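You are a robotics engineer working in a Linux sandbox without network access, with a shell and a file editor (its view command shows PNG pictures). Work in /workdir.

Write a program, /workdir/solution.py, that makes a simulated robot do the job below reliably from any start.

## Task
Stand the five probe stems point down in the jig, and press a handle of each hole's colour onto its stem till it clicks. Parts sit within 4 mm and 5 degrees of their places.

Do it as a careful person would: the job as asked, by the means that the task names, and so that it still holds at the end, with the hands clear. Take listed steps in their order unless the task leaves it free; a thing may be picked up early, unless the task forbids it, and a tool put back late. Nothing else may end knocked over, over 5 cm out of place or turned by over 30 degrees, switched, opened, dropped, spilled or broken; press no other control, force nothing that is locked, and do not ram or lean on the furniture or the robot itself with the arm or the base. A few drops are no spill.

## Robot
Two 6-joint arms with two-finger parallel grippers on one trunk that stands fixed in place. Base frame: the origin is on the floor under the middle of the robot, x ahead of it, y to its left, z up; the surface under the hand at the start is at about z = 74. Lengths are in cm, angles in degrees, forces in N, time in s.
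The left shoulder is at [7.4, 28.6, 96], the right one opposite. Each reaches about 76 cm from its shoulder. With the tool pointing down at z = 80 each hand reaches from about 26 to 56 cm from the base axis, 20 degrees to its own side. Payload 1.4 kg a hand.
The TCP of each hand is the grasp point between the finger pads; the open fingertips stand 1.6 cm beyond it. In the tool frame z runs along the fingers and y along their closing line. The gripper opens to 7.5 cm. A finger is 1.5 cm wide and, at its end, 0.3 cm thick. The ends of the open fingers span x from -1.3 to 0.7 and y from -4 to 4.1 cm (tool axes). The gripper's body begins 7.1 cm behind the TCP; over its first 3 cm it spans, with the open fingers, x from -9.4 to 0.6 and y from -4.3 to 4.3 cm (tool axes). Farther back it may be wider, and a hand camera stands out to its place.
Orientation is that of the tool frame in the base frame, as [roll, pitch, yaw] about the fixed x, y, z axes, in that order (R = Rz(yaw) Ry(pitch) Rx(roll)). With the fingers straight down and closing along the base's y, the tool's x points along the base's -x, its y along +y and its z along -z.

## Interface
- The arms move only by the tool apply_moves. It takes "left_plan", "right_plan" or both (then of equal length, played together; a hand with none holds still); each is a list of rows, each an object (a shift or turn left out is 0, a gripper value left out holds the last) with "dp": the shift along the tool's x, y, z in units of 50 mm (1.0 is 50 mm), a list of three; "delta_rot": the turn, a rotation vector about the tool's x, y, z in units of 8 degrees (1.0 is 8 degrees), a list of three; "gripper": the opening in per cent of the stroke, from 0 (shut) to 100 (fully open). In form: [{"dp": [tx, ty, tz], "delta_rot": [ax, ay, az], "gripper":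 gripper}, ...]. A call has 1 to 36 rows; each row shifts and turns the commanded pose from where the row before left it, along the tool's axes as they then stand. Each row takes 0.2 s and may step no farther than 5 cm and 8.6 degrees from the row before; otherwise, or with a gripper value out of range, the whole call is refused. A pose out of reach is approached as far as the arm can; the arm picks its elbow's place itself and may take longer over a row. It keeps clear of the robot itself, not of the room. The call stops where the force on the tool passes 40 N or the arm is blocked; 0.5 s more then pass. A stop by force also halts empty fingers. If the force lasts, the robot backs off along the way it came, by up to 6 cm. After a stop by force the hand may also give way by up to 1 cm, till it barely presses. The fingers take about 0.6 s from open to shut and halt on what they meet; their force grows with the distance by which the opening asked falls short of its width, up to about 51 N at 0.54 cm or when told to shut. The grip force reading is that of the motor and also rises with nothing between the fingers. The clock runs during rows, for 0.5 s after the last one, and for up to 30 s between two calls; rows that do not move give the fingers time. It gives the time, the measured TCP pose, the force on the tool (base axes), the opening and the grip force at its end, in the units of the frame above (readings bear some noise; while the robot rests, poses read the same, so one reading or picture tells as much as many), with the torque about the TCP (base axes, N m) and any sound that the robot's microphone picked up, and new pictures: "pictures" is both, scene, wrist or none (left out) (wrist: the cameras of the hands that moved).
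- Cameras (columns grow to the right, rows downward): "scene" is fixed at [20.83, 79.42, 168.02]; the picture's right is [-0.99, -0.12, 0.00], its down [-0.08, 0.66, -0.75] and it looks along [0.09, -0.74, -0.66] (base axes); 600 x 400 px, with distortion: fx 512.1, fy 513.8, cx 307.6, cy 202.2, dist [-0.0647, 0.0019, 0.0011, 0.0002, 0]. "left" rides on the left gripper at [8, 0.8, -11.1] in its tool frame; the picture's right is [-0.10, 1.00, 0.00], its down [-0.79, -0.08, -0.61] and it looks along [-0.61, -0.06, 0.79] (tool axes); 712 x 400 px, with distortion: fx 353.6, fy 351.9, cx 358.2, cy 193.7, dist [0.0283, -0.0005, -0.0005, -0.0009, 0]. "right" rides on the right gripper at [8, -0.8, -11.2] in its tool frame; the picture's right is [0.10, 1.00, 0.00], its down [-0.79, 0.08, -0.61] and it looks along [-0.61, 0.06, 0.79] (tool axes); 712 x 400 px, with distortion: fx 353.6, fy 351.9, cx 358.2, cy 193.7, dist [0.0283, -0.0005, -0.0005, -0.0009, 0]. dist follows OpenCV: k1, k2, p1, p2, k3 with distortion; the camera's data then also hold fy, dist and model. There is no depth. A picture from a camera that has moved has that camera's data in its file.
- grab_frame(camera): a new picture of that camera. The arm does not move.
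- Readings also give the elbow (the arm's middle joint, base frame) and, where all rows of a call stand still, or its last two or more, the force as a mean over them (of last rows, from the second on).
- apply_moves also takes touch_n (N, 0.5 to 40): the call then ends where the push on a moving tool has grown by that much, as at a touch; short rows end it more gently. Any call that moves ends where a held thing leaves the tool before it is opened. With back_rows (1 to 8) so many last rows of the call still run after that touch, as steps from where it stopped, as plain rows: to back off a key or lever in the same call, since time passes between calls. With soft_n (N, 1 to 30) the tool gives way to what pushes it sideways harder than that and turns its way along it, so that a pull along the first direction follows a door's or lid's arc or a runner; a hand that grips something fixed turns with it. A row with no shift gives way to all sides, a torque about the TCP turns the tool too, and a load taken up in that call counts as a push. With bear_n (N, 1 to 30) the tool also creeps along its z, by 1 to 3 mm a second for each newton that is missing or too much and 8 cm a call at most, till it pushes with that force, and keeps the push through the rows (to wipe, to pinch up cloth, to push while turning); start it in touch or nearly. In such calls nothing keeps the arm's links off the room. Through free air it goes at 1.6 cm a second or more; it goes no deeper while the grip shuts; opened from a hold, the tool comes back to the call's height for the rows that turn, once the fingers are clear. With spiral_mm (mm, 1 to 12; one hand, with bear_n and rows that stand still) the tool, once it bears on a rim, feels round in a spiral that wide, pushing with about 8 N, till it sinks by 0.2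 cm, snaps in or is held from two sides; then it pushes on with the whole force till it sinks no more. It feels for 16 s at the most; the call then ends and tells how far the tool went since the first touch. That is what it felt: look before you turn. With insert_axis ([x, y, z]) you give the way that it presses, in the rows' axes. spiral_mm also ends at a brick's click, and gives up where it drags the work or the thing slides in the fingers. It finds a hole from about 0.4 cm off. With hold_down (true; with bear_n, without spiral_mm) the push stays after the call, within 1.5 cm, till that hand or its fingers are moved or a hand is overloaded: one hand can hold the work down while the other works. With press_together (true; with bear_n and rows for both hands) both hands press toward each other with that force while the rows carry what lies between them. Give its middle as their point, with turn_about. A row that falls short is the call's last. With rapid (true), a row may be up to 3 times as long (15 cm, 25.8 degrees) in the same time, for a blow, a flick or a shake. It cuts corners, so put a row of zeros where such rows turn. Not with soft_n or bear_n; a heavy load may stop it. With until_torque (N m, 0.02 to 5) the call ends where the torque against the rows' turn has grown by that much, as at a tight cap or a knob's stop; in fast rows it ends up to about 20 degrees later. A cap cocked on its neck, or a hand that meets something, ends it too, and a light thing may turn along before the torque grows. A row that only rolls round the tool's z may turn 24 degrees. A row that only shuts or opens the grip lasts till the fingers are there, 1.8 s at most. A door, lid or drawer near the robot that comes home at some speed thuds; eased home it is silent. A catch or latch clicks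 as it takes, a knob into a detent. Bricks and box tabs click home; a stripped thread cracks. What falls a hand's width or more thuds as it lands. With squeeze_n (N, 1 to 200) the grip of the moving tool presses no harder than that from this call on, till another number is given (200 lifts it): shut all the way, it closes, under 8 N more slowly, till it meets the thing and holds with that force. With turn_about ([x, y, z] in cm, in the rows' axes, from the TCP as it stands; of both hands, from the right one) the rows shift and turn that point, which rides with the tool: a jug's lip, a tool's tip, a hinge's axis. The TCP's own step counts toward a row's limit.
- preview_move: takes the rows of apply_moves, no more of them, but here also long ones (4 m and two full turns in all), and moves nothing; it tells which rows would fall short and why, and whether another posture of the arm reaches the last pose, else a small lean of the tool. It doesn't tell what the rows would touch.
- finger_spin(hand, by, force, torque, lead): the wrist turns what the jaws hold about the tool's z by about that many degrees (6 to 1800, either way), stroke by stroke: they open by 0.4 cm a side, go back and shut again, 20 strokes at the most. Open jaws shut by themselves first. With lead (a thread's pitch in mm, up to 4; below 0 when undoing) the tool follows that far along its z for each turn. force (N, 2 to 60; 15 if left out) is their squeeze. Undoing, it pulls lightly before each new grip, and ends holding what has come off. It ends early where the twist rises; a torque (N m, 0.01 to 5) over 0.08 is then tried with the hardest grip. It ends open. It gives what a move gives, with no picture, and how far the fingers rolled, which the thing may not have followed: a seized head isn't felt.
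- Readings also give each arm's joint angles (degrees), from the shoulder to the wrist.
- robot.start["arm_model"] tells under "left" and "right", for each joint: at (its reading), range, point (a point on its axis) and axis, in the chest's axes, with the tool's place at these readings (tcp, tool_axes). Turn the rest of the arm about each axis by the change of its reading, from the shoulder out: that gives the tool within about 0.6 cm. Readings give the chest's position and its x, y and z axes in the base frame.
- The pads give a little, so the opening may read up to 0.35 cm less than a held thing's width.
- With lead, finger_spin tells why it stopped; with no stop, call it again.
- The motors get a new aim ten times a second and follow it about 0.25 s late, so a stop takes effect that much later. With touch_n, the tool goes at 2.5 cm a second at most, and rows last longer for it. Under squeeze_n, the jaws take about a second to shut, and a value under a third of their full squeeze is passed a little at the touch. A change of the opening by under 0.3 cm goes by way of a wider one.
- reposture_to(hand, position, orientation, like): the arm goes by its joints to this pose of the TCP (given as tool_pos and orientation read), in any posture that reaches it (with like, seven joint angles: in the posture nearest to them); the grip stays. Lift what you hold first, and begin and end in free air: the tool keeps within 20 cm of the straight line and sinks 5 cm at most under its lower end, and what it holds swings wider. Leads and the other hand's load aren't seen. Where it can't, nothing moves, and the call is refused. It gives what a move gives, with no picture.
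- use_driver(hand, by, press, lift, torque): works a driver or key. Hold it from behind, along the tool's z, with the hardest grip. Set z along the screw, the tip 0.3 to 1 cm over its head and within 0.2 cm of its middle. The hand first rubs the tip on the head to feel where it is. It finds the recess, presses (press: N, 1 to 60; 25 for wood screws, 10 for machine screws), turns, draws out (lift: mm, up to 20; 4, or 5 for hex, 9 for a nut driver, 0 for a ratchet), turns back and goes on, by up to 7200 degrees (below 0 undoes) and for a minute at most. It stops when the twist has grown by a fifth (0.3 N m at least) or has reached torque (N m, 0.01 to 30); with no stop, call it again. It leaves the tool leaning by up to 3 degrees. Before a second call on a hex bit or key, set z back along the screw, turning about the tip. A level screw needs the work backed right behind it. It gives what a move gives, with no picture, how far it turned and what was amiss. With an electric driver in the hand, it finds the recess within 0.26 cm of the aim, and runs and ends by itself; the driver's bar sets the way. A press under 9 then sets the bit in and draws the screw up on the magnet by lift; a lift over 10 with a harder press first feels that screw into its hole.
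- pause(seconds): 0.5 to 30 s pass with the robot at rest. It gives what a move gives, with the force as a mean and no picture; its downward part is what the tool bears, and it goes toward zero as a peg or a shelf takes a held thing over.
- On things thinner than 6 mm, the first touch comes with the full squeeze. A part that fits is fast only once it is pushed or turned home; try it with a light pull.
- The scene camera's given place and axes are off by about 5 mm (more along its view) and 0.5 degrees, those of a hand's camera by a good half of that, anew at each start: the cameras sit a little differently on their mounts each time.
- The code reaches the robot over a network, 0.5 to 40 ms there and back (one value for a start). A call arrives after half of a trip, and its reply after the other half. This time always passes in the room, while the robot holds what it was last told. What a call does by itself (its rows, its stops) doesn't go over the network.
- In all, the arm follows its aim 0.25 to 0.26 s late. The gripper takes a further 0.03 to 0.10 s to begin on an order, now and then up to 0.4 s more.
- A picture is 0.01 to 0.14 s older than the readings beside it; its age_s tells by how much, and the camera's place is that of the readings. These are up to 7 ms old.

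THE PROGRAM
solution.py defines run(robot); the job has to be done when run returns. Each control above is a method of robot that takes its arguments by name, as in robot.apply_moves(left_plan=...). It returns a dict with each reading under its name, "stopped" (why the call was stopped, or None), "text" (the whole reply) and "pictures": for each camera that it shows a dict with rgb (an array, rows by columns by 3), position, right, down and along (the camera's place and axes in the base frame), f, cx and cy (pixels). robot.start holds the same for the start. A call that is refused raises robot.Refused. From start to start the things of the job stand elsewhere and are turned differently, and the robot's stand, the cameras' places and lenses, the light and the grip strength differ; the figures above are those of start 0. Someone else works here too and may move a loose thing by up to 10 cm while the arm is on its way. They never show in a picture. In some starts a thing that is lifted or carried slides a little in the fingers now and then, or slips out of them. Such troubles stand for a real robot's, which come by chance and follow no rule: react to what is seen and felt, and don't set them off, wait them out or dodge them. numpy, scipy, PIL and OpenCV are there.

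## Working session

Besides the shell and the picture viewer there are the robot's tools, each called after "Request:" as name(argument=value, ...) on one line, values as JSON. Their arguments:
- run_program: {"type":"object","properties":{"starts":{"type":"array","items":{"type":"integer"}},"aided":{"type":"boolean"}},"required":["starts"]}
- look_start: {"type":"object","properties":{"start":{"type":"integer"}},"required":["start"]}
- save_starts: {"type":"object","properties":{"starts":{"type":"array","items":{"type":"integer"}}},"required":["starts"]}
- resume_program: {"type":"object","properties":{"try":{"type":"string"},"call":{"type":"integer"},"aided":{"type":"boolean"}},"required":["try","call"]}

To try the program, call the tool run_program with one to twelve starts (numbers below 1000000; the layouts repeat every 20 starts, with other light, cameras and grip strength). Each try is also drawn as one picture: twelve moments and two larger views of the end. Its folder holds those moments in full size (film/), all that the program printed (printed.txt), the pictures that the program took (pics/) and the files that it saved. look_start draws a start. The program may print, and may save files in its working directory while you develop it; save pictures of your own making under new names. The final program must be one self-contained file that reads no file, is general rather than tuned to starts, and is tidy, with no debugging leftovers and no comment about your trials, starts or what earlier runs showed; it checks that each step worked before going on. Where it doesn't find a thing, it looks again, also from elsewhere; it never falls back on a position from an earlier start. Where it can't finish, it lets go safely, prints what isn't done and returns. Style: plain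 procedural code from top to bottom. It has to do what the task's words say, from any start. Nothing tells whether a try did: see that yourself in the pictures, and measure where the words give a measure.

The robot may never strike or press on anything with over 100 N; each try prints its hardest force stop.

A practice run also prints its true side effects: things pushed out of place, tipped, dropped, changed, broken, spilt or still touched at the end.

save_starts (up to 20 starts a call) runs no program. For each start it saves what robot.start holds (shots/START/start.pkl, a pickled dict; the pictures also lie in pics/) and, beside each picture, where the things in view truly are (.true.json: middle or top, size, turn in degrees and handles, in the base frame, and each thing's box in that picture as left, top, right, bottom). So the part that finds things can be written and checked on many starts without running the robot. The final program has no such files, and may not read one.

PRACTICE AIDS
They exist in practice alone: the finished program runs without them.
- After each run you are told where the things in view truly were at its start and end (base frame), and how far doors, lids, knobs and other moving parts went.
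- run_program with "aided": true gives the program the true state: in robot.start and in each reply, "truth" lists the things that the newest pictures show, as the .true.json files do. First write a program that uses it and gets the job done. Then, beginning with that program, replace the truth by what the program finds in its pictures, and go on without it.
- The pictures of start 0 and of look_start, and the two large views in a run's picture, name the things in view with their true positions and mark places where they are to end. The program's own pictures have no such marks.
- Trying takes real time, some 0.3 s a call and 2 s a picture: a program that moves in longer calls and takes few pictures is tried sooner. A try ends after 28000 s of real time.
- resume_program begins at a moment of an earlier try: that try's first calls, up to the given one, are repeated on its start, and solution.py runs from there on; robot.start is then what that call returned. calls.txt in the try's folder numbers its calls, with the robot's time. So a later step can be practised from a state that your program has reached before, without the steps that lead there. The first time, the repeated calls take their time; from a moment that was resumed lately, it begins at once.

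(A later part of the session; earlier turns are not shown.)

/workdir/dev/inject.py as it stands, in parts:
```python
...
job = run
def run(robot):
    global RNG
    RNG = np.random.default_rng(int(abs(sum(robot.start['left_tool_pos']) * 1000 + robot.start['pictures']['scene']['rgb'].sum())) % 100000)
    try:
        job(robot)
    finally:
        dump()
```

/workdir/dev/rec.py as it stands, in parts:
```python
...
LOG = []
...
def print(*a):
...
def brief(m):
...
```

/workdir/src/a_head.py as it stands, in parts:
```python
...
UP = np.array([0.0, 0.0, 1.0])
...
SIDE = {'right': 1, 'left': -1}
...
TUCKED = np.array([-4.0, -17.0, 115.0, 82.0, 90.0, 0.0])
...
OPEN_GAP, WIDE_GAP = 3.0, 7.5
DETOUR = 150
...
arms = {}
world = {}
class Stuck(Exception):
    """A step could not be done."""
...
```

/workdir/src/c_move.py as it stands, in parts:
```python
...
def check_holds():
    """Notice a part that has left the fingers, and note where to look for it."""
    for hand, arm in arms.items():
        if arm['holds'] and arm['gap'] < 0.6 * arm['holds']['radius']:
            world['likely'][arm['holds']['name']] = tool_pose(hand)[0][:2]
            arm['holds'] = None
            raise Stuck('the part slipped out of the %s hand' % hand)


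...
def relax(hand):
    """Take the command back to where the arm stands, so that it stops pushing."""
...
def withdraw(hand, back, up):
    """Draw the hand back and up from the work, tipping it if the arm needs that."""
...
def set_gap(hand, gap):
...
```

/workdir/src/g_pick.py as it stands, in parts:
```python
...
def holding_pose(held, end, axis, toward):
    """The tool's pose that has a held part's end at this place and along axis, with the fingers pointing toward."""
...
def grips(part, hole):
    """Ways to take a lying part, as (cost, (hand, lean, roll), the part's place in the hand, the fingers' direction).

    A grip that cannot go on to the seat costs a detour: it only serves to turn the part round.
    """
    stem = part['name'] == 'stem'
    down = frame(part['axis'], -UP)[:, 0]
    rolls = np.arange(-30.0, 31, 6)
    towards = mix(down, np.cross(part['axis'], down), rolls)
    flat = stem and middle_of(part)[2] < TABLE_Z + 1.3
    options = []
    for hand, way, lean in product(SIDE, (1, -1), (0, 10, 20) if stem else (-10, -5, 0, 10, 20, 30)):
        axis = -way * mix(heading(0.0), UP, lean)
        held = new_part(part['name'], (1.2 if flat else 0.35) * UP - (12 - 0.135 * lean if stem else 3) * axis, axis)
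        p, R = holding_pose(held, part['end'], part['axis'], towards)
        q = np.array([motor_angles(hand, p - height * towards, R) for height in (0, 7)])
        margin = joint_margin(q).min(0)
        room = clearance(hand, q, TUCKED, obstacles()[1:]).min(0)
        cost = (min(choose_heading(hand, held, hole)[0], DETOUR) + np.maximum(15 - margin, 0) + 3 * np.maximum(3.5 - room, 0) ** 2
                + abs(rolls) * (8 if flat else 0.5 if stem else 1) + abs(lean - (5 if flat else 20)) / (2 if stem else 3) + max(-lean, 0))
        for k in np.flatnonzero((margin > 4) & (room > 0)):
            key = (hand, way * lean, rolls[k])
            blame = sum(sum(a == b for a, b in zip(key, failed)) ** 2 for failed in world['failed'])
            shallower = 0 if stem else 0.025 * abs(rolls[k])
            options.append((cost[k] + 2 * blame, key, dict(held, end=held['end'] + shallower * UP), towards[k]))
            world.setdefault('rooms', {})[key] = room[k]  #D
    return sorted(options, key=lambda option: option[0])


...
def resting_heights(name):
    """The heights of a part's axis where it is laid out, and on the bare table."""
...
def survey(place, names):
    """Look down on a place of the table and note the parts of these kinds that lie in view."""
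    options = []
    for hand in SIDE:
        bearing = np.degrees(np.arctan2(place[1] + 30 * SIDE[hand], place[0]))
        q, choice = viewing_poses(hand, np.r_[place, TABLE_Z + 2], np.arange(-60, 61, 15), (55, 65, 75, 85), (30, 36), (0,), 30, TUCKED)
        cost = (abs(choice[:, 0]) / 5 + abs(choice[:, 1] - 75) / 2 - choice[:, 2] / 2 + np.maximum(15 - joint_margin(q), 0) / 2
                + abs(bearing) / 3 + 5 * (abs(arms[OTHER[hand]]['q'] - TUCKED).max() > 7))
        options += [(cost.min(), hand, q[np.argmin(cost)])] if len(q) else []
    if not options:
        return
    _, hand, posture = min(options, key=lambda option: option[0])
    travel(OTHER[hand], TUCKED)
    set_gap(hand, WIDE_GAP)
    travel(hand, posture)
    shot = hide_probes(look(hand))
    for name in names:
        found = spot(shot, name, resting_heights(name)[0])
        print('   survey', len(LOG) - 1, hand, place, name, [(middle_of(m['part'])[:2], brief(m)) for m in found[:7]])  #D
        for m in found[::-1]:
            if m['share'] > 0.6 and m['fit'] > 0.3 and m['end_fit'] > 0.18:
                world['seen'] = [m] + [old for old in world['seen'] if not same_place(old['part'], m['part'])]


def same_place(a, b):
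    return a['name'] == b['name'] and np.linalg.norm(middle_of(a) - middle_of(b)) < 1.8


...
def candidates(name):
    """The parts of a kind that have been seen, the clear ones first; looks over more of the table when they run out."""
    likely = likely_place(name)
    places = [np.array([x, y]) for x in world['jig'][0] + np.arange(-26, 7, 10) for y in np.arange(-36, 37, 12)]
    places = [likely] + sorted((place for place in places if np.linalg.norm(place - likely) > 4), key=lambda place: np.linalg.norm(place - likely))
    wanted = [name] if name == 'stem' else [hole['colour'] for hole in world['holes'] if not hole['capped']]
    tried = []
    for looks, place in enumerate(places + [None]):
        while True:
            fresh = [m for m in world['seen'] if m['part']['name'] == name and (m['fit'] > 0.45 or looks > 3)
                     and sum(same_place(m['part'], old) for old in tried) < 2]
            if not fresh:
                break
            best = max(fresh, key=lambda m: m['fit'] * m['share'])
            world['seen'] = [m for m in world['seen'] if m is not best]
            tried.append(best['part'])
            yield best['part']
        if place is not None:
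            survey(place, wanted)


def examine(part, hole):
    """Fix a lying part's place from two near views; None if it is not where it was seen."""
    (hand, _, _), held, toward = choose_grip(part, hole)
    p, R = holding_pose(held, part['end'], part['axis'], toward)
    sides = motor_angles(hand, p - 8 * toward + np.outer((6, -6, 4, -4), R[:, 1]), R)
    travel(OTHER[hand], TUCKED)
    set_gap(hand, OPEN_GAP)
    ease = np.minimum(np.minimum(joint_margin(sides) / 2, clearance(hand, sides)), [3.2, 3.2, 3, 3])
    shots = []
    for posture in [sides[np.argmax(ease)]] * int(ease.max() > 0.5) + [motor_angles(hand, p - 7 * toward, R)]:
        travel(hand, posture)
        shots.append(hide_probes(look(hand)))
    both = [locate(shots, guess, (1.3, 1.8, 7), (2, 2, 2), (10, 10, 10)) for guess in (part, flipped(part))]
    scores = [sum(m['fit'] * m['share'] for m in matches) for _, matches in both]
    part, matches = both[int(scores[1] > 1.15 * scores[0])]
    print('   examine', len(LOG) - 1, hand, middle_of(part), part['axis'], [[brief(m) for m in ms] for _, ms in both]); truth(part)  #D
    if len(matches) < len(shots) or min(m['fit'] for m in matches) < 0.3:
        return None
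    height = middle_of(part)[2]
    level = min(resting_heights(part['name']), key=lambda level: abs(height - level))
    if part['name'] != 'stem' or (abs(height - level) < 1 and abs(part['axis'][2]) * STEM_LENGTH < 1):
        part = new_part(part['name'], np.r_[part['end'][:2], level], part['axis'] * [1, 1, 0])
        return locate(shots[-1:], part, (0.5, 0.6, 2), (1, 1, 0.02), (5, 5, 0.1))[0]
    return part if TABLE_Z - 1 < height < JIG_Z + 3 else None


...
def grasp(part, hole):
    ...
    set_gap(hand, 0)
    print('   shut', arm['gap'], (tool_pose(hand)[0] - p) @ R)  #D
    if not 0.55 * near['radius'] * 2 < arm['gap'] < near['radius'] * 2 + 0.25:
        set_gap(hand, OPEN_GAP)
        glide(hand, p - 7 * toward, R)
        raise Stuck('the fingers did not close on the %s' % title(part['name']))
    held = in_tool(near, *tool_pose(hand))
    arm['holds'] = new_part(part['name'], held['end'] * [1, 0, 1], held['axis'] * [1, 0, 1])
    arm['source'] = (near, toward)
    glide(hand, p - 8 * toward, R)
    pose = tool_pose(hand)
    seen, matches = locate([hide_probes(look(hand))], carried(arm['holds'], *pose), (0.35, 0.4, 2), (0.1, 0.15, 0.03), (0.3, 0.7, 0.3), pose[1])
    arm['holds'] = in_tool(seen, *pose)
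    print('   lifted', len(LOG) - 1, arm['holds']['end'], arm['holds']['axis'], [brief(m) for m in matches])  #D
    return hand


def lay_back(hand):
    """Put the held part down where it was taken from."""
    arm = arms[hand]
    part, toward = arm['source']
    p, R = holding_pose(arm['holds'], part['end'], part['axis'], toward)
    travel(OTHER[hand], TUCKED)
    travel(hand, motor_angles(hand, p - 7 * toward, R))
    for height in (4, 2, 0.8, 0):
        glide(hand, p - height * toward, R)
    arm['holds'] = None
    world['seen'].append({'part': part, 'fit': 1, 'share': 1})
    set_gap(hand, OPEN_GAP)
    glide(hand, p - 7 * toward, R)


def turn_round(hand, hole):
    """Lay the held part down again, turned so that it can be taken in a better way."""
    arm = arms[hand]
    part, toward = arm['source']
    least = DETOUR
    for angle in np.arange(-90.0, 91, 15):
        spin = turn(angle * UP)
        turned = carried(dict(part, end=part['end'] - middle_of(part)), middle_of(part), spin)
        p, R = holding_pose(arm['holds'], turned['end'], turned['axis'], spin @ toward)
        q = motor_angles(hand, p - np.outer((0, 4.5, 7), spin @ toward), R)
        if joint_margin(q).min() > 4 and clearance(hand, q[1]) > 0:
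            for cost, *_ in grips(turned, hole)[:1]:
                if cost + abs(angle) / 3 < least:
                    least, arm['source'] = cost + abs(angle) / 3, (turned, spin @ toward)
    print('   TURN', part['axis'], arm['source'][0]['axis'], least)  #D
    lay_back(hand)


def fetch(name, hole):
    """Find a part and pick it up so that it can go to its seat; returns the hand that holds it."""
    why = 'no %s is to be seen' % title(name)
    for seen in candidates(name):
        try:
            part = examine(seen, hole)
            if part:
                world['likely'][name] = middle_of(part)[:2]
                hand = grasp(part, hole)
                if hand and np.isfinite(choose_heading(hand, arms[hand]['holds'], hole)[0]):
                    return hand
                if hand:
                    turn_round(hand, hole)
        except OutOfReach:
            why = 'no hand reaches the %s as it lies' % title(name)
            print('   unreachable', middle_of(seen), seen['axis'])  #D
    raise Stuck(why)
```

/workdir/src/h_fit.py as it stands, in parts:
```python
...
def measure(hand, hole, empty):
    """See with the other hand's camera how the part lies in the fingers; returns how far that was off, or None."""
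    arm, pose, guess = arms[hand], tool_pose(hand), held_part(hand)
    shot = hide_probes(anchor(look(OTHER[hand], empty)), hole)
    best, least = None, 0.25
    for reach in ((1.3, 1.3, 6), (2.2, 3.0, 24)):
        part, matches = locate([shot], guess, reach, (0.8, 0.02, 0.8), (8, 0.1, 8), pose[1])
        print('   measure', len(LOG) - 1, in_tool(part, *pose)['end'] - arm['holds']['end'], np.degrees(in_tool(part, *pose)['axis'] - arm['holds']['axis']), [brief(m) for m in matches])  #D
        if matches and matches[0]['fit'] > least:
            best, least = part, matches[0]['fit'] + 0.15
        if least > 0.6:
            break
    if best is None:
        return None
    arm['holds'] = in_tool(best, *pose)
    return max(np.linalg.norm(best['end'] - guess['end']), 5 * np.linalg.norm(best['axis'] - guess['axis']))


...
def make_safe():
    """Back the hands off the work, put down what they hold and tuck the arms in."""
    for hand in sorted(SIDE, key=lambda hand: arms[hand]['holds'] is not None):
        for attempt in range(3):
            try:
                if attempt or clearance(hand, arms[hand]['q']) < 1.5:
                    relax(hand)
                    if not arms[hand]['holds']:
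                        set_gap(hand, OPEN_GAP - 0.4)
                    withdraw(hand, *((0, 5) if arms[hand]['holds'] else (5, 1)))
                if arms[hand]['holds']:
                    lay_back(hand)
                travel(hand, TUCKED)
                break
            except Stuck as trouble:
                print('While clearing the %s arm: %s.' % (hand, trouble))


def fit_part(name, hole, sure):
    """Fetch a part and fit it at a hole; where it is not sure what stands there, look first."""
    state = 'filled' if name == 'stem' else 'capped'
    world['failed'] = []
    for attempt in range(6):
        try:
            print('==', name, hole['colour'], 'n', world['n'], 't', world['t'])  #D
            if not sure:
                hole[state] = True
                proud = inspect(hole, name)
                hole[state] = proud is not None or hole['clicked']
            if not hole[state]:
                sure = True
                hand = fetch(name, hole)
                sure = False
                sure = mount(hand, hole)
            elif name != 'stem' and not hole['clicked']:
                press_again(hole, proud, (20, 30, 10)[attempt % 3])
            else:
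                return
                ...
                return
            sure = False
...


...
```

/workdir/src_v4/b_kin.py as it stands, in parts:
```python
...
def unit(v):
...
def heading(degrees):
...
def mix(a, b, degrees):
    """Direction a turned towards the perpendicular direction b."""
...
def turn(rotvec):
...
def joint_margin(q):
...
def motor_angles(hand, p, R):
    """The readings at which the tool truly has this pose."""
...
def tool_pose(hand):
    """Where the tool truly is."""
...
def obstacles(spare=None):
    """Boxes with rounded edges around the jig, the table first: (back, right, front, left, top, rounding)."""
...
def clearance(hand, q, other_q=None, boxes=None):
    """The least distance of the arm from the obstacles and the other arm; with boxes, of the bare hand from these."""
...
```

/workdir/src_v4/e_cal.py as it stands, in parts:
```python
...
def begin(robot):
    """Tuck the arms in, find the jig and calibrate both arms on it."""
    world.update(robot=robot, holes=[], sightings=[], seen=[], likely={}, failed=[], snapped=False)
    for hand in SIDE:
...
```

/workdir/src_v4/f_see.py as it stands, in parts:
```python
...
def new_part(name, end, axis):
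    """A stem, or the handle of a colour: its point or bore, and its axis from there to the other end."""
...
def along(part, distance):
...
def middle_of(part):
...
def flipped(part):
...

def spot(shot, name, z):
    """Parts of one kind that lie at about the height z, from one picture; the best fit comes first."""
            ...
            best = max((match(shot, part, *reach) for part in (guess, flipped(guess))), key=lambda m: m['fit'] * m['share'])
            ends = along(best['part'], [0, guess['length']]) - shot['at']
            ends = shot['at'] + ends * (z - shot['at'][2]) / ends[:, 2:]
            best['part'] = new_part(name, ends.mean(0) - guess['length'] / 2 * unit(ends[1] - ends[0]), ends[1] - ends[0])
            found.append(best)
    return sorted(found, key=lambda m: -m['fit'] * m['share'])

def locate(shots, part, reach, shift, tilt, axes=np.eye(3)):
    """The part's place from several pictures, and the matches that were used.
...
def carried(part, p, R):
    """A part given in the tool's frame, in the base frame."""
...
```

View /workdir/v/a.png

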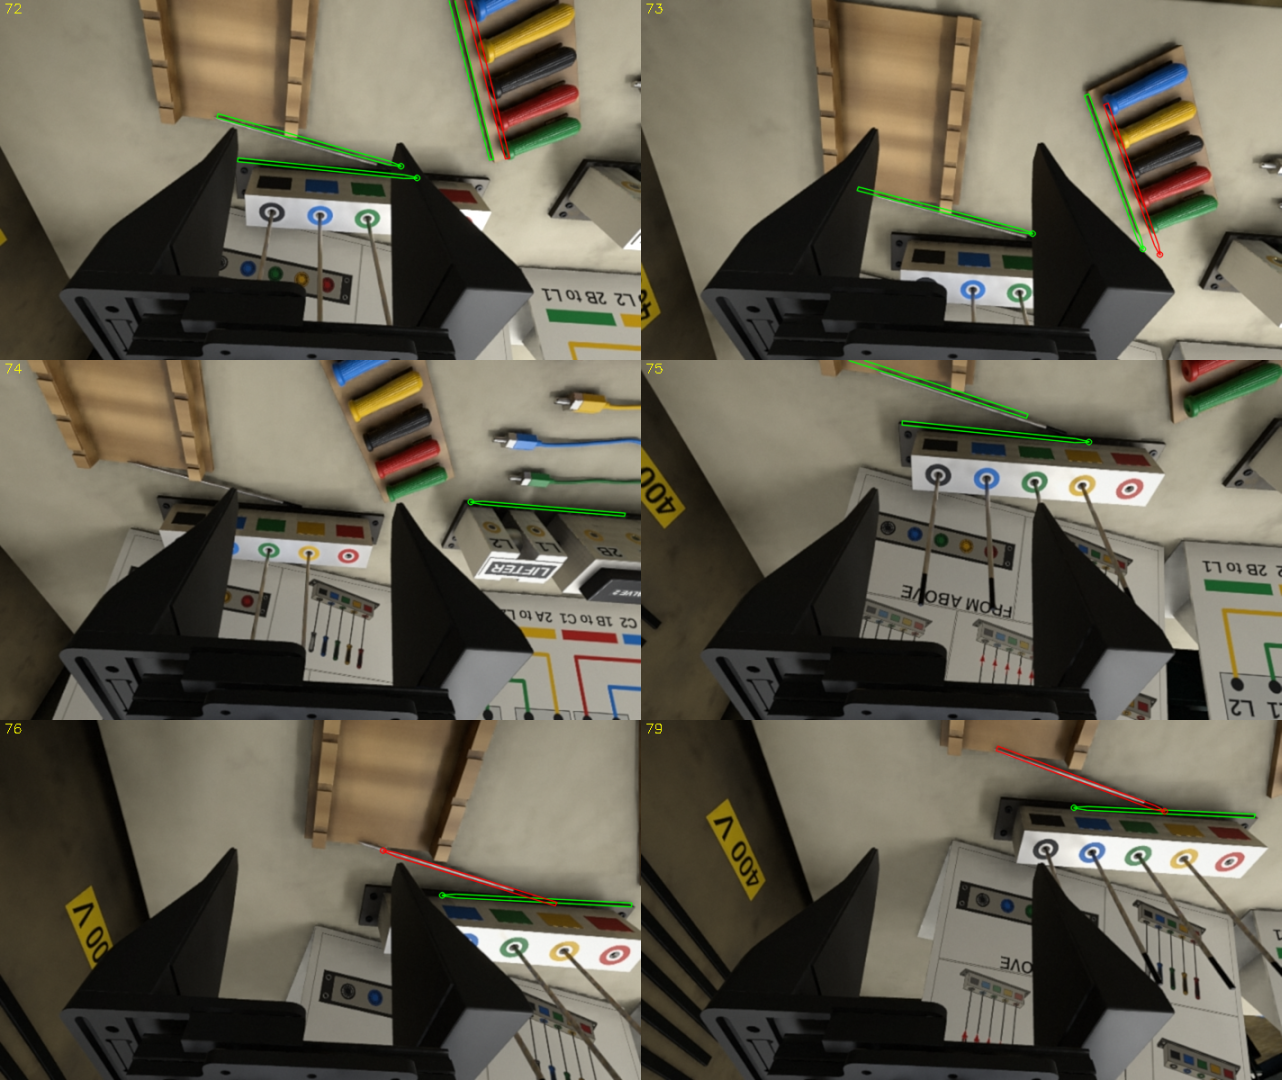

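```bash
cd /workdir && python3 - <<'E'
def sub(f,a,b):
    s=open('src/'+f).read(); assert s.count(a)==1,(f,a,s.count(a))
    open('src/'+f,'w').write(s.replace(a,b))
sub('c_move.py',"""arm['gap'] < 0.6 * arm['holds']['radius']:
            world['likely'][arm['holds']['name']] = tool_pose(hand)[0][:2]
            arm['holds'] = None
""","""arm['gap'] < 0.3 * arm['holds']['radius']:
            world['likely'][arm['holds']['name']] = tool_pose(hand)[0][:2]
            world['dropped'], arm['holds'] = True, None
""")
sub('e_cal.py',"likely={}, failed=[], snapped=False)","likely={}, cradles={}, failed=[], dropped=False, snapped=False)")
sub('h_fit.py',"""                if attempt or clearance(hand, arms[hand]['q']) < 1.5:
                    relax(hand)
                    if not arms[hand]['holds']:
                        set_gap(hand, OPEN_GAP - 0.4)
                    withdraw(hand, *((0, 5) if arms[hand]['holds'] else (5, 1)))
                if arms[hand]['holds']:
""","""                if attempt or clearance(hand, arm['q']) < 1.5 or (arm['gap'] < 2 and not arm['holds']):
                    relax(hand)
                    if not arm['holds']:
                        set_gap(hand, OPEN_GAP - 0.4)
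                    withdraw(hand, *((0, 5) if arm['holds'] else (5, 1)))
                if arm['holds']:
""")
sub('h_fit.py',"""    for hand in sorted(SIDE, key=lambda hand: arms[hand]['holds'] is not None):
""","""    for hand, arm in sorted(arms.items(), key=lambda item: item[1]['holds'] is not None):
""")
sub('h_fit.py',"best, least = None, 0.25","best, least = None, 0.3")
sub('h_fit.py',"if matches and matches[0]['fit'] > least:","if matches and matches[0]['fit'] > least and matches[0]['end_fit'] > 0.04:")
sub('h_fit.py',"""                hand = fetch(name, hole)
                sure = False
""","""                hand = fetch(name, hole)
                if hand is None:
                    return
                sure = False
""")
sub('g_pick.py',"""    raise Stuck(why)
""","""    print('At the %s hole: %s.' % (hole['colour'], why))
    return None
""")
sub('g_pick.py','returns the hand that holds it."""\n    why','returns the hand that holds it, or None."""\n    why')
sub('g_pick.py',"""    for hand, way, lean in product(SIDE, (1, -1), (0, 10, 20) if stem else (-10, -5, 0, 10, 20, 30)):
        axis = -way * mix(heading(0.0), UP, lean)
        held = new_part(part['name'], (1.2 if flat else 0.35) * UP - (12 - 0.135 * lean if stem else 3) * axis, axis)
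""","""    leans, slides = ((0, 10, 20), (0, 4, -6)) if stem else ((-10, -5, 0, 10, 20, 30), (0,))
    for hand, way, lean, slide in product(SIDE, (1, -1), leans, slides):
        axis = -way * mix(heading(0.0), UP, lean)
        held = new_part(part['name'], (1.2 if flat else 0.35) * UP - (12 - 0.135 * lean + slide if stem else 3) * axis, axis)
""")
sub('g_pick.py',"/ (2 if stem else 3) + max(-lean, 0))","/ (2 if stem else 3) + max(-lean, 0)\n                + 4 * abs(slide))")
sub('g_pick.py',"key = (hand, way * lean, rolls[k])","key = (hand, way * lean, rolls[k], slide)")
sub('g_pick.py',"options.append((cost[k] + 2 * blame,","options.append((cost[k] + 1.5 * blame,")
sub('g_pick.py',"(hand, lean, roll), the part's","(hand, lean, roll, slide), the part's")
sub('g_pick.py',"(hand, _, _), held, toward = choose_grip","(hand, *_), held, toward = choose_grip")
sub('g_pick.py',"""    arm['source'] = (near, toward)
""","""    arm['source'] = (near, toward)
    world['cradles'].setdefault(near['name'], near)
""")
s=open('src/g_pick.py').read()
a=s.index('def turn_round'); b=s.index('def fetch')
s=s[:a]+'''def turn_round(hand, hole):
    """Lay the held part down so that it can be taken in a better way: in its cradle, or turned where it lay."""
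    arm = arms[hand]
    part, toward = arm['source']
    cradle = world['cradles'][part['name']]
    places = [(0, cradle, -UP), (0, flipped(cradle), -UP)]
    for angle in np.arange(-90.0, 91, 30):
        turned = carried(dict(part, end=part['end'] - middle_of(part)), middle_of(part), turn(angle * UP))
        places.append((30 + abs(angle) / 3, turned, turn(angle * UP) @ toward))
    least = DETOUR
    for effort, place, down in places:
        p, R = holding_pose(arm['holds'], place['end'], place['axis'], down)
        q = motor_angles(hand, p - np.outer((0, 4.5, 7), down), R)
        if effort < least and joint_margin(q).min() > 4 and clearance(hand, q[1]) > 0 and clearance(hand, q[0], TUCKED, obstacles()[1:]) > 0:
            for cost, *_ in grips(place, hole)[:1]:
                if cost + effort < least:
                    least, arm['source'] = cost + effort, (place, down)
    print('   TURN', middle_of(part), part['axis'], middle_of(arm['source'][0]), arm['source'][0]['axis'], least)  #D
    lay_back(hand)


'''+s[b:]
open('src/g_pick.py','w').write(s)
sub('g_pick.py',"""    for name in names:
        found = spot(shot, name, resting_heights(name)[0])
        print('   survey', len(LOG) - 1, hand, place, name, [(middle_of(m['part'])[:2], brief(m)) for m in found[:7]])  #D
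        for m in found[::-1]:
            if m['share'] > 0.6 and m['fit'] > 0.3 and m['end_fit'] > 0.18:
                world['seen'] = [m] + [old for old in world['seen'] if not same_place(old['part'], m['part'])]
""","""    for name in names:
        found = [m for z in resting_heights(name)[:1 + (name == 'stem')] for m in spot(shot, name, z)]
        print('   survey', len(LOG) - 1, hand, place, name, [(middle_of(m['part']), brief(m)) for m in found if m['end_fit'] > 0.1])  #D
        known, kept = [old['part'] for old in world['seen']], []
        for m in sorted(found, key=lambda m: -m['fit'] * m['share']):
            ray = unit(middle_of(m['part']) - shot['at'])
            twice = any(np.linalg.norm(np.cross(middle_of(other['part']) - shot['at'], ray)) < 1.5 for other in kept)
            if m['share'] > 0.6 and m['fit'] > 0.25 and m['end_fit'] > 0.18 and not twice:
                kept.append(dict(m, new=not any(same_place(old, m['part']) for old in known)))
        world['seen'] = kept + [old for old in world['seen'] if not any(same_place(old['part'], m['part']) for m in kept)]
""")
sub('g_pick.py',"""    tried = []
    for looks, place""","""    tried = []
    if world['dropped']:
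        world['dropped'] = False
        survey(places.pop(0), wanted)
    for looks, place""")
sub('g_pick.py',"best = max(fresh, key=lambda m: m['fit'] * m['share'])","best = max(fresh, key=lambda m: m['fit'] * m['share'] + 0.5 * m['new'])")
sub('g_pick.py',"{'part': part, 'fit': 1, 'share': 1}","{'part': part, 'fit': 1, 'share': 1, 'new': True}")
E
sed -n '/^def survey(/,/^def examine/p' src/g_pick.py; grep -h "survey.*stem" runs/027*/log.txt | cut -c1-330 | head -8
```

```text
def survey(place, names):
    """Look down on a place of the table and note the parts of these kinds that lie in view."""
    options = []
    for hand in SIDE:
        bearing = np.degrees(np.arctan2(place[1] + 30 * SIDE[hand], place[0]))
        q, choice = viewing_poses(hand, np.r_[place, TABLE_Z + 2], np.arange(-60, 61, 15), (55, 65, 75, 85), (30, 36), (0,), 30, TUCKED)
        cost = (abs(choice[:, 0]) / 5 + abs(choice[:, 1] - 75) / 2 - choice[:, 2] / 2 + np.maximum(15 - joint_margin(q), 0) / 2
                + abs(bearing) / 3 + 5 * (abs(arms[OTHER[hand]]['q'] - TUCKED).max() > 7))
        options += [(cost.min(), hand, q[np.argmin(cost)])] if len(q) else []
    if not options:
        return
    _, hand, posture = min(options, key=lambda option: option[0])
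    travel(OTHER[hand], TUCKED)
    set_gap(hand, WIDE_GAP)
    travel(hand, posture)
    shot = hide_probes(look(hand))
    for name in names:
        found = [m for z in resting_heights(name)[:1 + (name == 'stem')] for m in spot(shot, name, z)]
        print('   survey', len(LOG) - 1, hand, place, name, [(middle_of(m['part']), brief(m)) for m in found if m['end_fit'] > 0.1])  #D
        known, kept = [old['part'] for old in world['seen']], []
        for m in sorted(found, key=lambda m: -m['fit'] * m['share']):
            ray = unit(middle_of(m['part']) - shot['at'])
            twice = any(np.linalg.norm(np.cross(middle_of(other['part']) - shot['at'], ray)) < 1.5 for other in kept)
            if m['share'] > 0.6 and m['fit'] > 0.25 and m['end_fit'] > 0.18 and not twice:
                kept.append(dict(m, new=not any(same_place(old, m['part']) for old in known)))
        world['seen'] = kept + [old for old in world['seen'] if not any(same_place(old['part'], m['part']) for m in kept)]


def same_place(a, b):
    return a['name'] == b['name'] and np.linalg.norm(middle_of(a) - middle_of(b)) < 1.8


def likely_place(name):
    return world['likely'].get(name, world['jig'][:2] + [-14, -12 if name == 'stem' else 10])


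def nearest_first():
    """The holes, in the order of their handles' distance from the jig: the near ones need the most room."""
    try:
        survey(likely_place('handle'), COLOURS)
    except Stuck as trouble:
        print('While looking for the handles: %s.' % trouble)
    ahead = {m['part']['name']: middle_of(m['part'])[0] for m in sorted(world['seen'], key=lambda m: m['fit'])}
    return sorted(world['holes'], key=lambda hole: -ahead.get(hole['colour'], np.inf))


def candidates(name):
    """The parts of a kind that have been seen, the clear ones first; looks over more of the table when they run out."""
    likely = likely_place(name)
    places = [np.array([x, y]) for x in world['jig'][0] + np.arange(-26, 7, 10) for y in np.arange(-36, 37, 12)]
    places = [likely] + sorted((place for place in places if np.linalg.norm(place - likely) > 4), key=lambda place: np.linalg.norm(place - likely))
    wanted = [name] if name == 'stem' else [hole['colour'] for hole in world['holes'] if not hole['capped']]
    tried = []
    if world['dropped']:
        world['dropped'] = False
        survey(places.pop(0), wanted)
    for looks, place in enumerate(places + [None]):
        while True:
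            fresh = [m for m in world['seen'] if m['part']['name'] == name and (m['fit'] > 0.45 or looks > 3)
                     and sum(same_place(m['part'], old) for old in tried) < 2]
            if not fresh:
                break
            best = max(fresh, key=lambda m: m['fit'] * m['share'] + 0.5 * m['new'])
            world['seen'] = [m for m in world['seen'] if m is not best]
            tried.append(best['part'])
            yield best['part']
        if place is not None:
            survey(place, wanted)


def examine(part, hole):
   survey 25 right [ 38.32 -16.54] stem [(([ 30.14, -14.99]), 'f0.57 s1.00 e0.24'), (([ 33.74, -14.86]), 'f0.53 s1.00 e0.20'), (([36.88,  1.49]), 'f0.52 s0.79 e0.07'), (([ 41.03, -40.83]), 'f0.66 s0.56 e-0.00'), (([ 37.31, -14.72]), 'f0.50 s0.64 e0.32'), (([33.76, -9.98]), 'f0.31 s0.97 e0.11'), (([ 33.89, -19.48]), 'f0.25 s0.95 
   survey 50 right [ 37.32 -14.73] stem [(([ 44.2 , -14.19]), 'f0.49 s0.78 e0.24'), (([33.52, -8.33]), 'f0.36 s1.00 e0.11'), (([47.66, -8.46]), 'f0.42 s0.81 e0.15'), (([ 40.67, -14.28]), 'f0.50 s0.66 e0.32'), (([ 41.72, -40.55]), 'f0.44 s0.57 e-0.00'), (([ 33.62, -10.  ]), 'f0.22 s1.00 e0.11'), (([ 37.77, -19.1 ]), 'f0.21 s1.00 
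   survey 25 right [ 39.07 -21.25] stem [(([ 31.01, -25.19]), 'f0.56 s1.00 e0.23'), (([ 34.6, -24.9]), 'f0.54 s1.00 e0.21'), (([ 38.18, -24.66]), 'f0.51 s0.90 e0.27'), (([ 41.69, -23.82]), 'f0.49 s0.80 e0.27'), (([ 45.18, -23.56]), 'f0.44 s0.82 e0.24'), (([ 34.21, -18.3 ]), 'f0.32 s0.91 e0.11'), (([ 34.43, -20.04]), 'f0.19 s0.91
   survey 58 right [ 41.64 -23.82] stem [(([ 41.19, -45.49]), 'f0.68 s0.58 e-0.00'), (([ 60.54, -20.33]), 'f0.73 s0.52 e0.00'), (([36.51, -8.22]), 'f0.54 s0.51 e-0.00'), (([ 34.17, -20.08]), 'f0.26 s0.81 e0.11'), (([ 44.94, -23.68]), 'f0.45 s0.46 e-0.00')]
   survey 59 right [ 37.07 -24.  ] stem [(([ 43.88, -45.65]), 'f0.57 s0.87 e0.06'), (([ 34.12, -20.11]), 'f0.25 s0.94 e0.13'), (([ 44.88, -23.7 ]), 'f0.42 s0.55 e0.25')]
   survey 60 right [ 47.07 -24.  ] stem [(([ 44.94, -23.64]), 'f0.51 s0.96 e0.24'), (([ 45.92, -45.47]), 'f0.76 s0.59 e-0.01'), (([ 61.39, -23.21]), 'f0.79 s0.52 e-0.03')]
   survey 25 right [38.34 -6.14] stem [(([ 33.84, -15.53]), 'f0.57 s1.00 e0.25'), (([ 37.07, -13.97]), 'f0.59 s0.96 e0.25'), (([46.37, -8.78]), 'f0.56 s0.87 e0.22'), (([39.08,  9.45]), 'f0.39 s0.79 e0.02'), (([ 44.24, -29.81]), 'f0.45 s0.57 e0.01'), (([34.39, -9.77]), 'f0.15 s0.92 e0.06'), (([35.54, -7.69]), 'f0.13 s0.97 e0.04')
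   survey 50 right [46.57 -8.88] stem [(([ 40.26, -12.4 ]), 'f0.60 s1.00 e0.24'), (([ 44.83, -30.18]), 'f0.57 s0.92 e0.02'), (([ 43.22, -10.35]), 'f0.58 s0.89 e0.24'), (([59.1 , -6.77]), 'f0.53 s0.74 e0.03'), (([34.99,  9.39]), 'f0.44 s0.85 e0.12')]
```

```bash
cd /workdir && python3 - <<'E'
def sub(f,a,b):
    s=open('src/'+f).read(); assert s.count(a)==1,(f,a,s.count(a))
    open('src/'+f,'w').write(s.replace(a,b))
s=open('src/g_pick.py').read()
a=s.index("        found = [m for z in resting"); b=s.index('def same_place')
s=s[:a]+'''        found = spot(shot, name, resting_heights(name)[0])
        print('   survey', len(LOG) - 1, hand, place, name, [(middle_of(m['part'])[:2], brief(m)) for m in found if m['end_fit'] > 0.1])  #D
        for m in found[::-1]:
            if m['share'] > 0.6 and m['fit'] > 0.25 and m['end_fit'] > 0.18:
                others = [old for old in world['seen'] if not same_place(old['part'], m['part'])]
                world['seen'] = others + [dict(m, eye=shot['at'], new=len(others) == len(world['seen']))]


'''+s[b:]
open('src/g_pick.py','w').write(s)
sub('g_pick.py',"            yield best['part']","            yield best['part'], best['eye']")
sub('g_pick.py',"'share': 1, 'new': True}","'share': 1, 'eye': middle_of(part) + 30 * UP, 'new': True}")
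sub('g_pick.py',"    for seen in candidates(name):","    for seen, eye in candidates(name):")
sub('g_pick.py',"examine(seen, hole)","examine(seen, eye, hole)")
sub('g_pick.py','''def examine(part, hole):
    """Fix a lying part's place from two near views; None if it is not where it was seen."""''','''def examine(part, eye, hole):
    """Fix a lying part's place from two near views; None if it is not where it was seen from the point eye."""''')
sub('g_pick.py',"""    both = [locate(shots, guess, (1.3, 1.8, 7), (2, 2, 2), (10, 10, 10)) for guess in (part, flipped(part))]
    scores = [sum(m['fit'] * m['share'] for m in matches) for _, matches in both]
    part, matches = both[int(scores[1] > 1.15 * scores[0])]
""","""    low = at_height(part, eye, resting_heights(part['name'])[1])
    both = [locate(shots, guess, (1.3, 1.8, 7), (2, 2, 2), (10, 10, 10)) for guess in (part, flipped(part), low, flipped(low))]
    scores = [sum(m['fit'] * m['share'] for m in matches) for _, matches in both]
    part, matches = both[np.argmax(np.array(scores) / [1, 1.15, 1.1, 1.25])]
""")
sub('f_see.py',"""            ends = along(best['part'], [0, guess['length']]) - shot['at']
            ends = shot['at'] + ends * (z - shot['at'][2]) / ends[:, 2:]
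            best['part'] = new_part(name, ends.mean(0) - guess['length'] / 2 * unit(ends[1] - ends[0]), ends[1] - ends[0])
            found.append(best)
""","""            found.append(dict(best, part=at_height(best['part'], shot['at'], z)))
""")
sub('f_see.py',"def spot(shot",'''def at_height(part, eye, z):
    """The level part at the height z that looks the same from the point eye."""
    rays = along(part, [0, part['length']]) - eye
    ends = eye + rays * (z - eye[2]) / rays[:, 2:]
    return new_part(part['name'], ends.mean(0) - part['length'] / 2 * unit(ends[1] - ends[0]), ends[1] - ends[0])


def spot(shot''')
E
cat > dev/stems.py <<'E'
SHARE, ROWS = 0.45, (9, 21)
def nearest_first():
    make_safe(); raise SystemExit0
class SystemExit0(Exception): pass
E
python3 - <<'E'
s=open('/workdir/dev/inject.py').read()
s=s.replace("        job(robot)\n    finally:","        job(robot)\n    except globals().get('SystemExit0', ()):\n        pass\n    finally:")
open('/workdir/dev/inject.py','w').write(s)
E
./build.sh dev/stems.py dev/inject.py
```

```text
(no output)
```

Request:
run_program(starts=[0,3,7,12,14,16], aided=true)

```text
start 0: the program ran to its end; ended at 3053 s after 1660 calls; force stops 0; side effects: none; picture: runs/030_start0/film.png
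truly, at the start (base frame, cm): probe stem middle [23.5, -21.4, 76.6], turned 90.0 degrees; probe stem middle [27.1, -21.6, 76.6], turned 90.0 degrees; probe stem middle [30.7, -21.8, 76.6], turned 90.0 degrees; probe stem middle [34.3, -21.4, 76.6], turned 90.0 degrees; probe stem middle [37.9, -21.6, 76.6], turned 90.0 degrees; red handle middle [36.0, 5.2, 75.7], turned 102.0 degrees; yellow handle middle [29.2, 2.9, 75.7], turned 102.0 degrees; green handle middle [39.4, 6.4, 75.7], turned 102.0 degrees; blue handle middle [25.8, 1.8, 75.7], turned 102.0 degrees; black handle middle [32.6, 4.1, 75.7], turned 102.0 degrees; handle board middle [32.6, 4.1, 74.5], turned -71.0 degrees; red hose plug middle [25.2, 14.9, 74.7], turned 90.0 degrees; blue hose plug middle [33.8, 14.9, 74.7], turned 90.0 degrees; stem rest middle [30.7, -21.6, 75.4], turned -90.0 degrees; yellow hose plug middle [29.5, 18.9, 74.7], turned 90.0 degrees; green hose plug middle [38.1, 18.9, 74.7], turned 90.0 degrees
truly, at the end (base frame, cm): probe stem middle [48.1, -19.7, 84.9], turned -163.0 degrees; probe stem middle [33.9, -16.0, 76.6], turned 20.0 degrees; probe stem middle [47.9, -14.9, 84.9], turned -169.0 degrees; probe stem middle [33.3, -17.5, 77.0], turned -173.0 degrees; probe stem middle [47.9, -5.3, 84.9], turned -13.0 degrees; red handle middle [36.0, 5.2, 75.7], turned 102.0 degrees; yellow handle middle [29.2, 2.9, 75.7], turned 102.0 degrees; green handle middle [39.4, 6.4, 75.7], turned 102.0 degrees; blue handle middle [25.8, 1.8, 75.7], turned 102.0 degrees; black handle middle [32.6, 4.1, 75.7], turned 102.0 degrees; stem rest middle [29.4, -23.6, 75.4], turned -89.0 degrees; yellow hose plug middle [29.5, 18.9, 74.7], turned 90.0 degrees; red hose plug middle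 [25.2, 14.9, 74.7], turned 90.0 degrees; blue hose plug middle [33.8, 14.9, 74.7], turned 90.0 degrees; green hose plug middle [38.1, 18.9, 74.7], turned 90.0 degrees; handle board middle [32.6, 4.1, 74.5], turned -71.0 degrees
At the black hole: the part slipped out of the right hand.
At the blue hole: the stem does not find its seat.
At the blue hole: the stem does not find its seat.
At the blue hole: the stem does not find its seat.
At the blue hole: the stem does not find its seat.
At the green hole: the part slipped out of the right hand.
At the green hole: the fingers did not close on the stem.
At the green hole: the fingers did not close on the stem.
At the green hole: the right hand is held up.
At the green hole: the fingers did not close on the stem.
At the green hole: the right hand is held up.
At the yellow hole: the part slipped out of the right hand.
At the yellow hole: the right hand is held up.
At the yellow hole: the right hand is held up.
At the red hole: the stem does not find its seat.
At the red hole: the right hand is held up.
At the red hole: the right hand is held up.
At the red hole: the stem does not find its seat.
At the red hole: the right hand is held up.
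At the red hole: the stem does not find its seat.

start 3: the program ran to its end; ended at 457 s after 264 calls; force stops 0; side effects: none; picture: runs/030_start3/film.png
truly, at the start (base frame, cm): probe stem middle [30.2, -19.1, 76.6], turned 99.0 degrees; probe stem middle [33.8, -18.7, 76.6], turned 99.0 degrees; probe stem middle [37.4, -18.3, 76.6], turned 99.0 degrees; probe stem middle [40.9, -17.4, 76.6], turned 99.0 degrees; probe stem middle [44.5, -17.0, 76.6], turned 99.0 degrees; red handle middle [40.3, 3.6, 75.7], turned 91.0 degrees; yellow handle middle [33.1, 2.6, 75.7], turned 91.0 degrees; green handle middle [43.8, 4.1, 75.7], turned 91.0 degrees; blue handle middle [29.6, 2.1, 75.7], turned 91.0 degrees; black handle middle [36.7, 3.1, 75.7], turned 91.0 degrees; stem rest middle [37.4, -18.1, 75.4], turned -81.0 degrees; red hose plug middle [30.2, 14.9, 74.7], turned 90.0 degrees; handle board middle [36.7, 3.1, 74.5], turned -82.0 degrees; blue hose plug middle [38.8, 14.9, 74.7], turned 90.0 degrees; yellow hose plug middle [34.5, 18.9, 74.7], turned 90.0 degrees; green hose plug middle [43.1, 18.9, 74.7], turned 90.0 degrees
truly, at the end (base frame, cm): probe stem middle [52.9, -14.9, 84.9], turned -168.0 degrees; probe stem middle [53.0, -19.7, 84.9], turned -159.0 degrees; probe stem middle [52.9, -10.0, 84.9], turned -164.0 degrees; probe stem middle [52.9, -0.5, 84.9], turned -169.0 degrees; probe stem middle [52.9, -5.3, 84.9], turned -169.0 degrees; red handle middle [40.3, 3.6, 75.7], turned 91.0 degrees; yellow handle middle [33.1, 2.6, 75.7], turned 91.0 degrees; green handle middle [43.8, 4.1, 75.7], turned 91.0 degrees; blue handle middle [29.6, 2.1, 75.7], turned 91.0 degrees; black handle middle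 [36.7, 3.1, 75.7], turned 91.0 degrees; yellow hose plug middle [34.5, 18.9, 74.7], turned 90.0 degrees; red hose plug middle [30.2, 14.9, 74.7], turned 90.0 degrees; stem rest middle [37.2, -18.2, 75.4], turned -81.0 degrees; blue hose plug middle [38.8, 14.9, 74.7], turned 90.0 degrees; green hose plug middle [43.1, 18.9, 74.7], turned 90.0 degrees; handle board middle [36.7, 3.1, 74.5], turned -82.0 degrees

start 7: the program ran to its end; ended at 627 s after 336 calls; force stops 0; side effects: none; picture: runs/030_start7/film.png
truly, at the start (base frame, cm): probe stem middle [30.1, -22.6, 76.6], turned 99.0 degrees; probe stem middle [33.7, -22.2, 76.6], turned 99.0 degrees; probe stem middle [37.3, -21.9, 76.6], turned 99.0 degrees; probe stem middle [40.8, -21.0, 76.6], turned 99.0 degrees; probe stem middle [44.3, -20.6, 76.6], turned 99.0 degrees; red handle middle [41.8, -1.2, 75.7], turned 65.0 degrees; yellow handle middle [34.9, 1.1, 75.7], turned 65.0 degrees; green handle middle [45.2, -2.3, 75.7], turned 65.0 degrees; blue handle middle [31.5, 2.2, 75.7], turned 65.0 degrees; black handle middle [38.3, -0.1, 75.7], turned 65.0 degrees; stem rest middle [37.2, -21.7, 75.4], turned -81.0 degrees; handle board middle [38.3, -0.1, 74.5], turned -108.0 degrees; red hose plug middle [30.2, 19.9, 74.7], turned 90.0 degrees; blue hose plug middle [38.8, 19.9, 74.7], turned 90.0 degrees; yellow hose plug middle [34.5, 23.9, 74.7], turned 90.0 degrees; green hose plug middle [43.1, 23.9, 74.7], turned 90.0 degrees
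truly, at the end (base frame, cm): probe stem middle [52.9, -14.8, 84.9], turned -160.0 degrees; probe stem middle [53.0, -10.0, 84.9], turned -169.0 degrees; probe stem middle [48.1, -15.5, 74.2], turned -6.0 degrees; probe stem middle [53.1, -5.0, 84.9], turned -158.0 degrees; probe stem middle [52.9, -0.3, 84.9], turned -161.0 degrees; red handle middle [41.8, -1.2, 75.7], turned 65.0 degrees; yellow handle middle [34.9, 1.1, 75.7], turned 65.0 degrees; green handle middle [45.2, -2.3, 75.7], turned 65.0 degrees; blue handle middle [31.5, 2.2, 75.7], turned 65.0 degrees; black handle middle [38.3, -0.1, 75.7], turned 65.0 degrees; red hose plug middle [30.2, 19.9, 74.7], turned 90.0 degrees; yellow hose plug middle [34.5, 23.9, 74.7], turned 90.0 degrees; stem rest middle [36.7, -21.8, 75.4], turned -82.0 degrees; blue hose plug middle [38.8, 19.9, 74.7], turned 90.0 degrees; green hose plug middle [43.1, 23.9, 74.7], turned 90.0 degrees; handle board middle [38.3, -0.1, 74.5], turned -108.0 degrees
At the green hole: the part slipped out of the right hand.
At the red hole: no hand reaches the stem as it lies.

start 12: the program ran to its end; ended at 1177 s after 584 calls; force stops 0; side effects: none; picture: runs/030_start12/film.png
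truly, at the start (base frame, cm): probe stem middle [25.1, -14.8, 76.6], turned 102.0 degrees; probe stem middle [28.7, -14.3, 76.6], turned 102.0 degrees; probe stem middle [32.3, -13.7, 76.6], turned 102.0 degrees; probe stem middle [35.7, -12.6, 76.6], turned 102.0 degrees; probe stem middle [39.3, -12.1, 76.6], turned 102.0 degrees; red handle middle [35.8, 6.3, 75.7], turned 63.0 degrees; yellow handle middle [29.0, 8.9, 75.7], turned 63.0 degrees; green handle middle [39.1, 5.1, 75.7], turned 63.0 degrees; blue handle middle [25.7, 10.1, 75.7], turned 63.0 degrees; black handle middle [32.4, 7.6, 75.7], turned 63.0 degrees; stem rest middle [32.2, -13.5, 75.4], turned -78.0 degrees; handle board middle [32.4, 7.6, 74.5], turned -111.0 degrees; red hose plug middle [25.2, 19.9, 74.7], turned 90.0 degrees; blue hose plug middle [33.8, 19.9, 74.7], turned 90.0 degrees; yellow hose plug middle [29.5, 23.9, 74.7], turned 90.0 degrees; green hose plug middle [38.1, 23.9, 74.7], turned 90.0 degrees
truly, at the end (base frame, cm): probe stem middle [48.1, -5.0, 84.9], turned -165.0 degrees; probe stem middle [47.9, -9.8, 84.9], turned -128.0 degrees; probe stem middle [48.0, -14.6, 84.9], turned -155.0 degrees; probe stem middle [43.3, -1.9, 74.2], turned 169.0 degrees; probe stem middle [47.9, -0.3, 84.9], turned -157.0 degrees; red handle middle [35.7, 6.5, 75.7], turned 64.0 degrees; yellow handle middle [29.0, 9.0, 75.7], turned 64.0 degrees; green handle middle [39.1, 5.3, 75.7], turned 61.0 degrees; blue handle middle [25.6, 10.2, 75.7], turned 64.0 degrees; black handle middle [32.4, 7.8, 75.7], turned 64.0 degrees; yellow hose plug middle [29.5, 23.9, 74.7], turned 90.0 degrees; red hose plug middle [25.2, 19.9, 74.7], turned 90.0 degrees; blue hose plug middle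 [33.8, 19.9, 74.7], turned 90.0 degrees; green hose plug middle [38.1, 23.9, 74.7], turned 90.0 degrees; stem rest middle [31.7, -13.6, 75.4], turned -78.0 degrees; handle board middle [32.4, 7.8, 74.5], turned -110.0 degrees
At the black hole: the part slipped out of the right hand.
At the blue hole: the part slipped out of the right hand.
At the yellow hole: the part slipped out of the right hand.
At the red hole: the part slipped out of the right hand.
At the red hole: the fingers did not close on the stem.
At the red hole: the fingers did not close on the stem.
At the red hole: no hand reaches the stem as it lies.

start 14: the program ran to its end; ended at 1230 s after 627 calls; force stops 0; side effects: none; picture: runs/030_start14/film.png
truly, at the start (base frame, cm): probe stem middle [27.3, -20.6, 76.6], turned 119.0 degrees; probe stem middle [30.6, -19.0, 76.6], turned 119.0 degrees; probe stem middle [33.8, -17.4, 76.6], turned 119.0 degrees; probe stem middle [36.7, -15.3, 76.6], turned 119.0 degrees; probe stem middle [40.0, -13.7, 76.6], turned 119.0 degrees; red handle middle [35.4, 10.1, 75.7], turned 85.0 degrees; yellow handle middle [28.2, 9.9, 75.7], turned 85.0 degrees; green handle middle [39.0, 10.1, 75.7], turned 85.0 degrees; blue handle middle [24.6, 9.8, 75.7], turned 85.0 degrees; black handle middle [31.8, 10.0, 75.7], turned 85.0 degrees; handle board middle [31.8, 10.0, 74.5], turned -89.0 degrees; blue hose plug middle [33.8, 24.9, 74.7], turned 90.0 degrees; stem rest middle [33.7, -17.2, 75.4], turned -61.0 degrees; red hose plug middle [25.2, 24.9, 74.7], turned 90.0 degrees; yellow hose plug middle [29.5, 28.9, 74.7], turned 90.0 degrees; green hose plug middle [38.1, 28.9, 74.7], turned 90.0 degrees
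truly, at the end (base frame, cm): probe stem middle [47.9, 0.0, 84.9], turned -173.0 degrees; probe stem middle [47.9, -9.6, 84.9], turned -158.0 degrees; probe stem middle [36.9, -13.1, 76.9], turned 16.0 degrees; probe stem middle [36.5, -13.3, 76.9], turned 16.0 degrees; probe stem middle [47.9, -4.9, 84.9], turned -155.0 degrees; red handle middle [35.4, 10.1, 75.7], turned 85.0 degrees; yellow handle middle [28.2, 9.9, 75.7], turned 85.0 degrees; green handle middle [39.0, 10.1, 75.7], turned 85.0 degrees; blue handle middle [24.6, 9.8, 75.7], turned 85.0 degrees; black handle middle [31.8, 10.0, 75.7], turned 85.0 degrees; red hose plug middle [25.2, 24.9, 74.7], turned 90.0 degrees; yellow hose plug middle [29.5, 28.9, 74.7], turned 90.0 degrees; blue hose plug middle [33.8, 24.9, 74.7], turned 90.0 degrees; green hose plug middle [38.1, 28.9, 74.7], turned 90.0 degrees; stem rest middle [33.3, -17.4, 75.4], turned -60.0 degrees; handle board middle [31.8, 10.0, 74.5], turned -89.0 degrees
At the blue hole: the part slipped out of the right hand.
At the green hole: the part slipped out of the right hand.
At the yellow hole: the part slipped out of the right hand.
At the yellow hole: the stem does not find its seat.
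At the yellow hole: the fingers did not close on the stem.
At the yellow hole: no hand reaches the stem as it lies.
At the red hole: no hand reaches the stem as it lies.

start 16: the program ran to its end; ended at 3946 s after 2089 calls; force stops 0; side effects: none; picture: runs/030_start16/film.png
truly, at the start (base frame, cm): probe stem middle [31.2, -12.2, 76.6], turned 90.0 degrees; probe stem middle [34.8, -12.4, 76.6], turned 90.0 degrees; probe stem middle [38.4, -12.6, 76.6], turned 90.0 degrees; probe stem middle [42.0, -12.2, 76.6], turned 90.0 degrees; probe stem middle [45.6, -12.4, 76.6], turned 90.0 degrees; red handle middle [42.0, 5.5, 75.7], turned 68.0 degrees; yellow handle middle [35.1, 7.5, 75.7], turned 68.0 degrees; green handle middle [45.5, 4.5, 75.7], turned 68.0 degrees; blue handle middle [31.6, 8.5, 75.7], turned 68.0 degrees; black handle middle [38.5, 6.5, 75.7], turned 68.0 degrees; handle board middle [38.5, 6.5, 74.5], turned -106.0 degrees; red hose plug middle [30.2, 19.9, 74.7], turned 90.0 degrees; stem rest middle [38.4, -12.4, 75.4], turned -90.0 degrees; blue hose plug middle [38.8, 19.9, 74.7], turned 90.0 degrees; yellow hose plug middle [34.5, 23.9, 74.7], turned 90.0 degrees; green hose plug middle [43.1, 23.9, 74.7], turned 90.0 degrees
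truly, at the end (base frame, cm): probe stem middle [59.7, 13.3, 74.2], turned 173.0 degrees; probe stem middle [52.9, 4.7, 84.9], turned 77.0 degrees; probe stem middle [53.0, -14.6, 84.9], turned -150.0 degrees; probe stem middle [53.0, -9.7, 84.9], turned -151.0 degrees; probe stem middle [49.2, -1.5, 74.2], turned -7.0 degrees; red handle middle [41.9, 5.5, 75.7], turned 68.0 degrees; yellow handle middle [35.0, 7.5, 75.7], turned 68.0 degrees; green handle middle [48.1, 3.8, 74.9], turned -15.0 degrees; blue handle middle [31.6, 8.5, 75.7], turned 68.0 degrees; black handle middle [38.5, 6.5, 75.7], turned 68.0 degrees; red hose plug middle [30.2, 19.9, 74.7], turned 90.0 degrees; yellow hose plug middle [34.5, 23.9, 74.7], turned 90.0 degrees; blue hose plug middle [38.8, 19.9, 74.7], turned 90.0 degrees; green hose plug middle [43.1, 23.9, 74.7], turned 90.0 degrees; stem rest middle [37.7, -13.8, 75.4], turned -92.0 degrees; handle board middle [38.5, 6.5, 74.5], turned -106.0 degrees
At the black hole: the part slipped out of the right hand.
At the blue hole: the part slipped out of the right hand.
At the blue hole: the right hand is held up.
At the blue hole: the stem does not find its seat.
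At the blue hole: the right hand is held up.
At the green hole: the part slipped out of the right hand.
At the green hole: the stem does not find its seat.
At the green hole: the stem does not find its seat.
At the green hole: the stem does not find its seat.
At the green hole: the stem does not find its seat.
At the green hole: no hand reaches the stem as it lies.
At the yellow hole: the part slipped out of the right hand.
At the yellow hole: the stem does not find its seat.
At the yellow hole: the left hand is held up.
At the yellow hole: the stem does not find its seat.
At the yellow hole: the left hand is held up.
At the yellow hole: the right hand is held up.
At the red hole: the stem does not find its seat.
At the red hole: the stem does not find its seat.
At the red hole: the stem does not find its seat.
```

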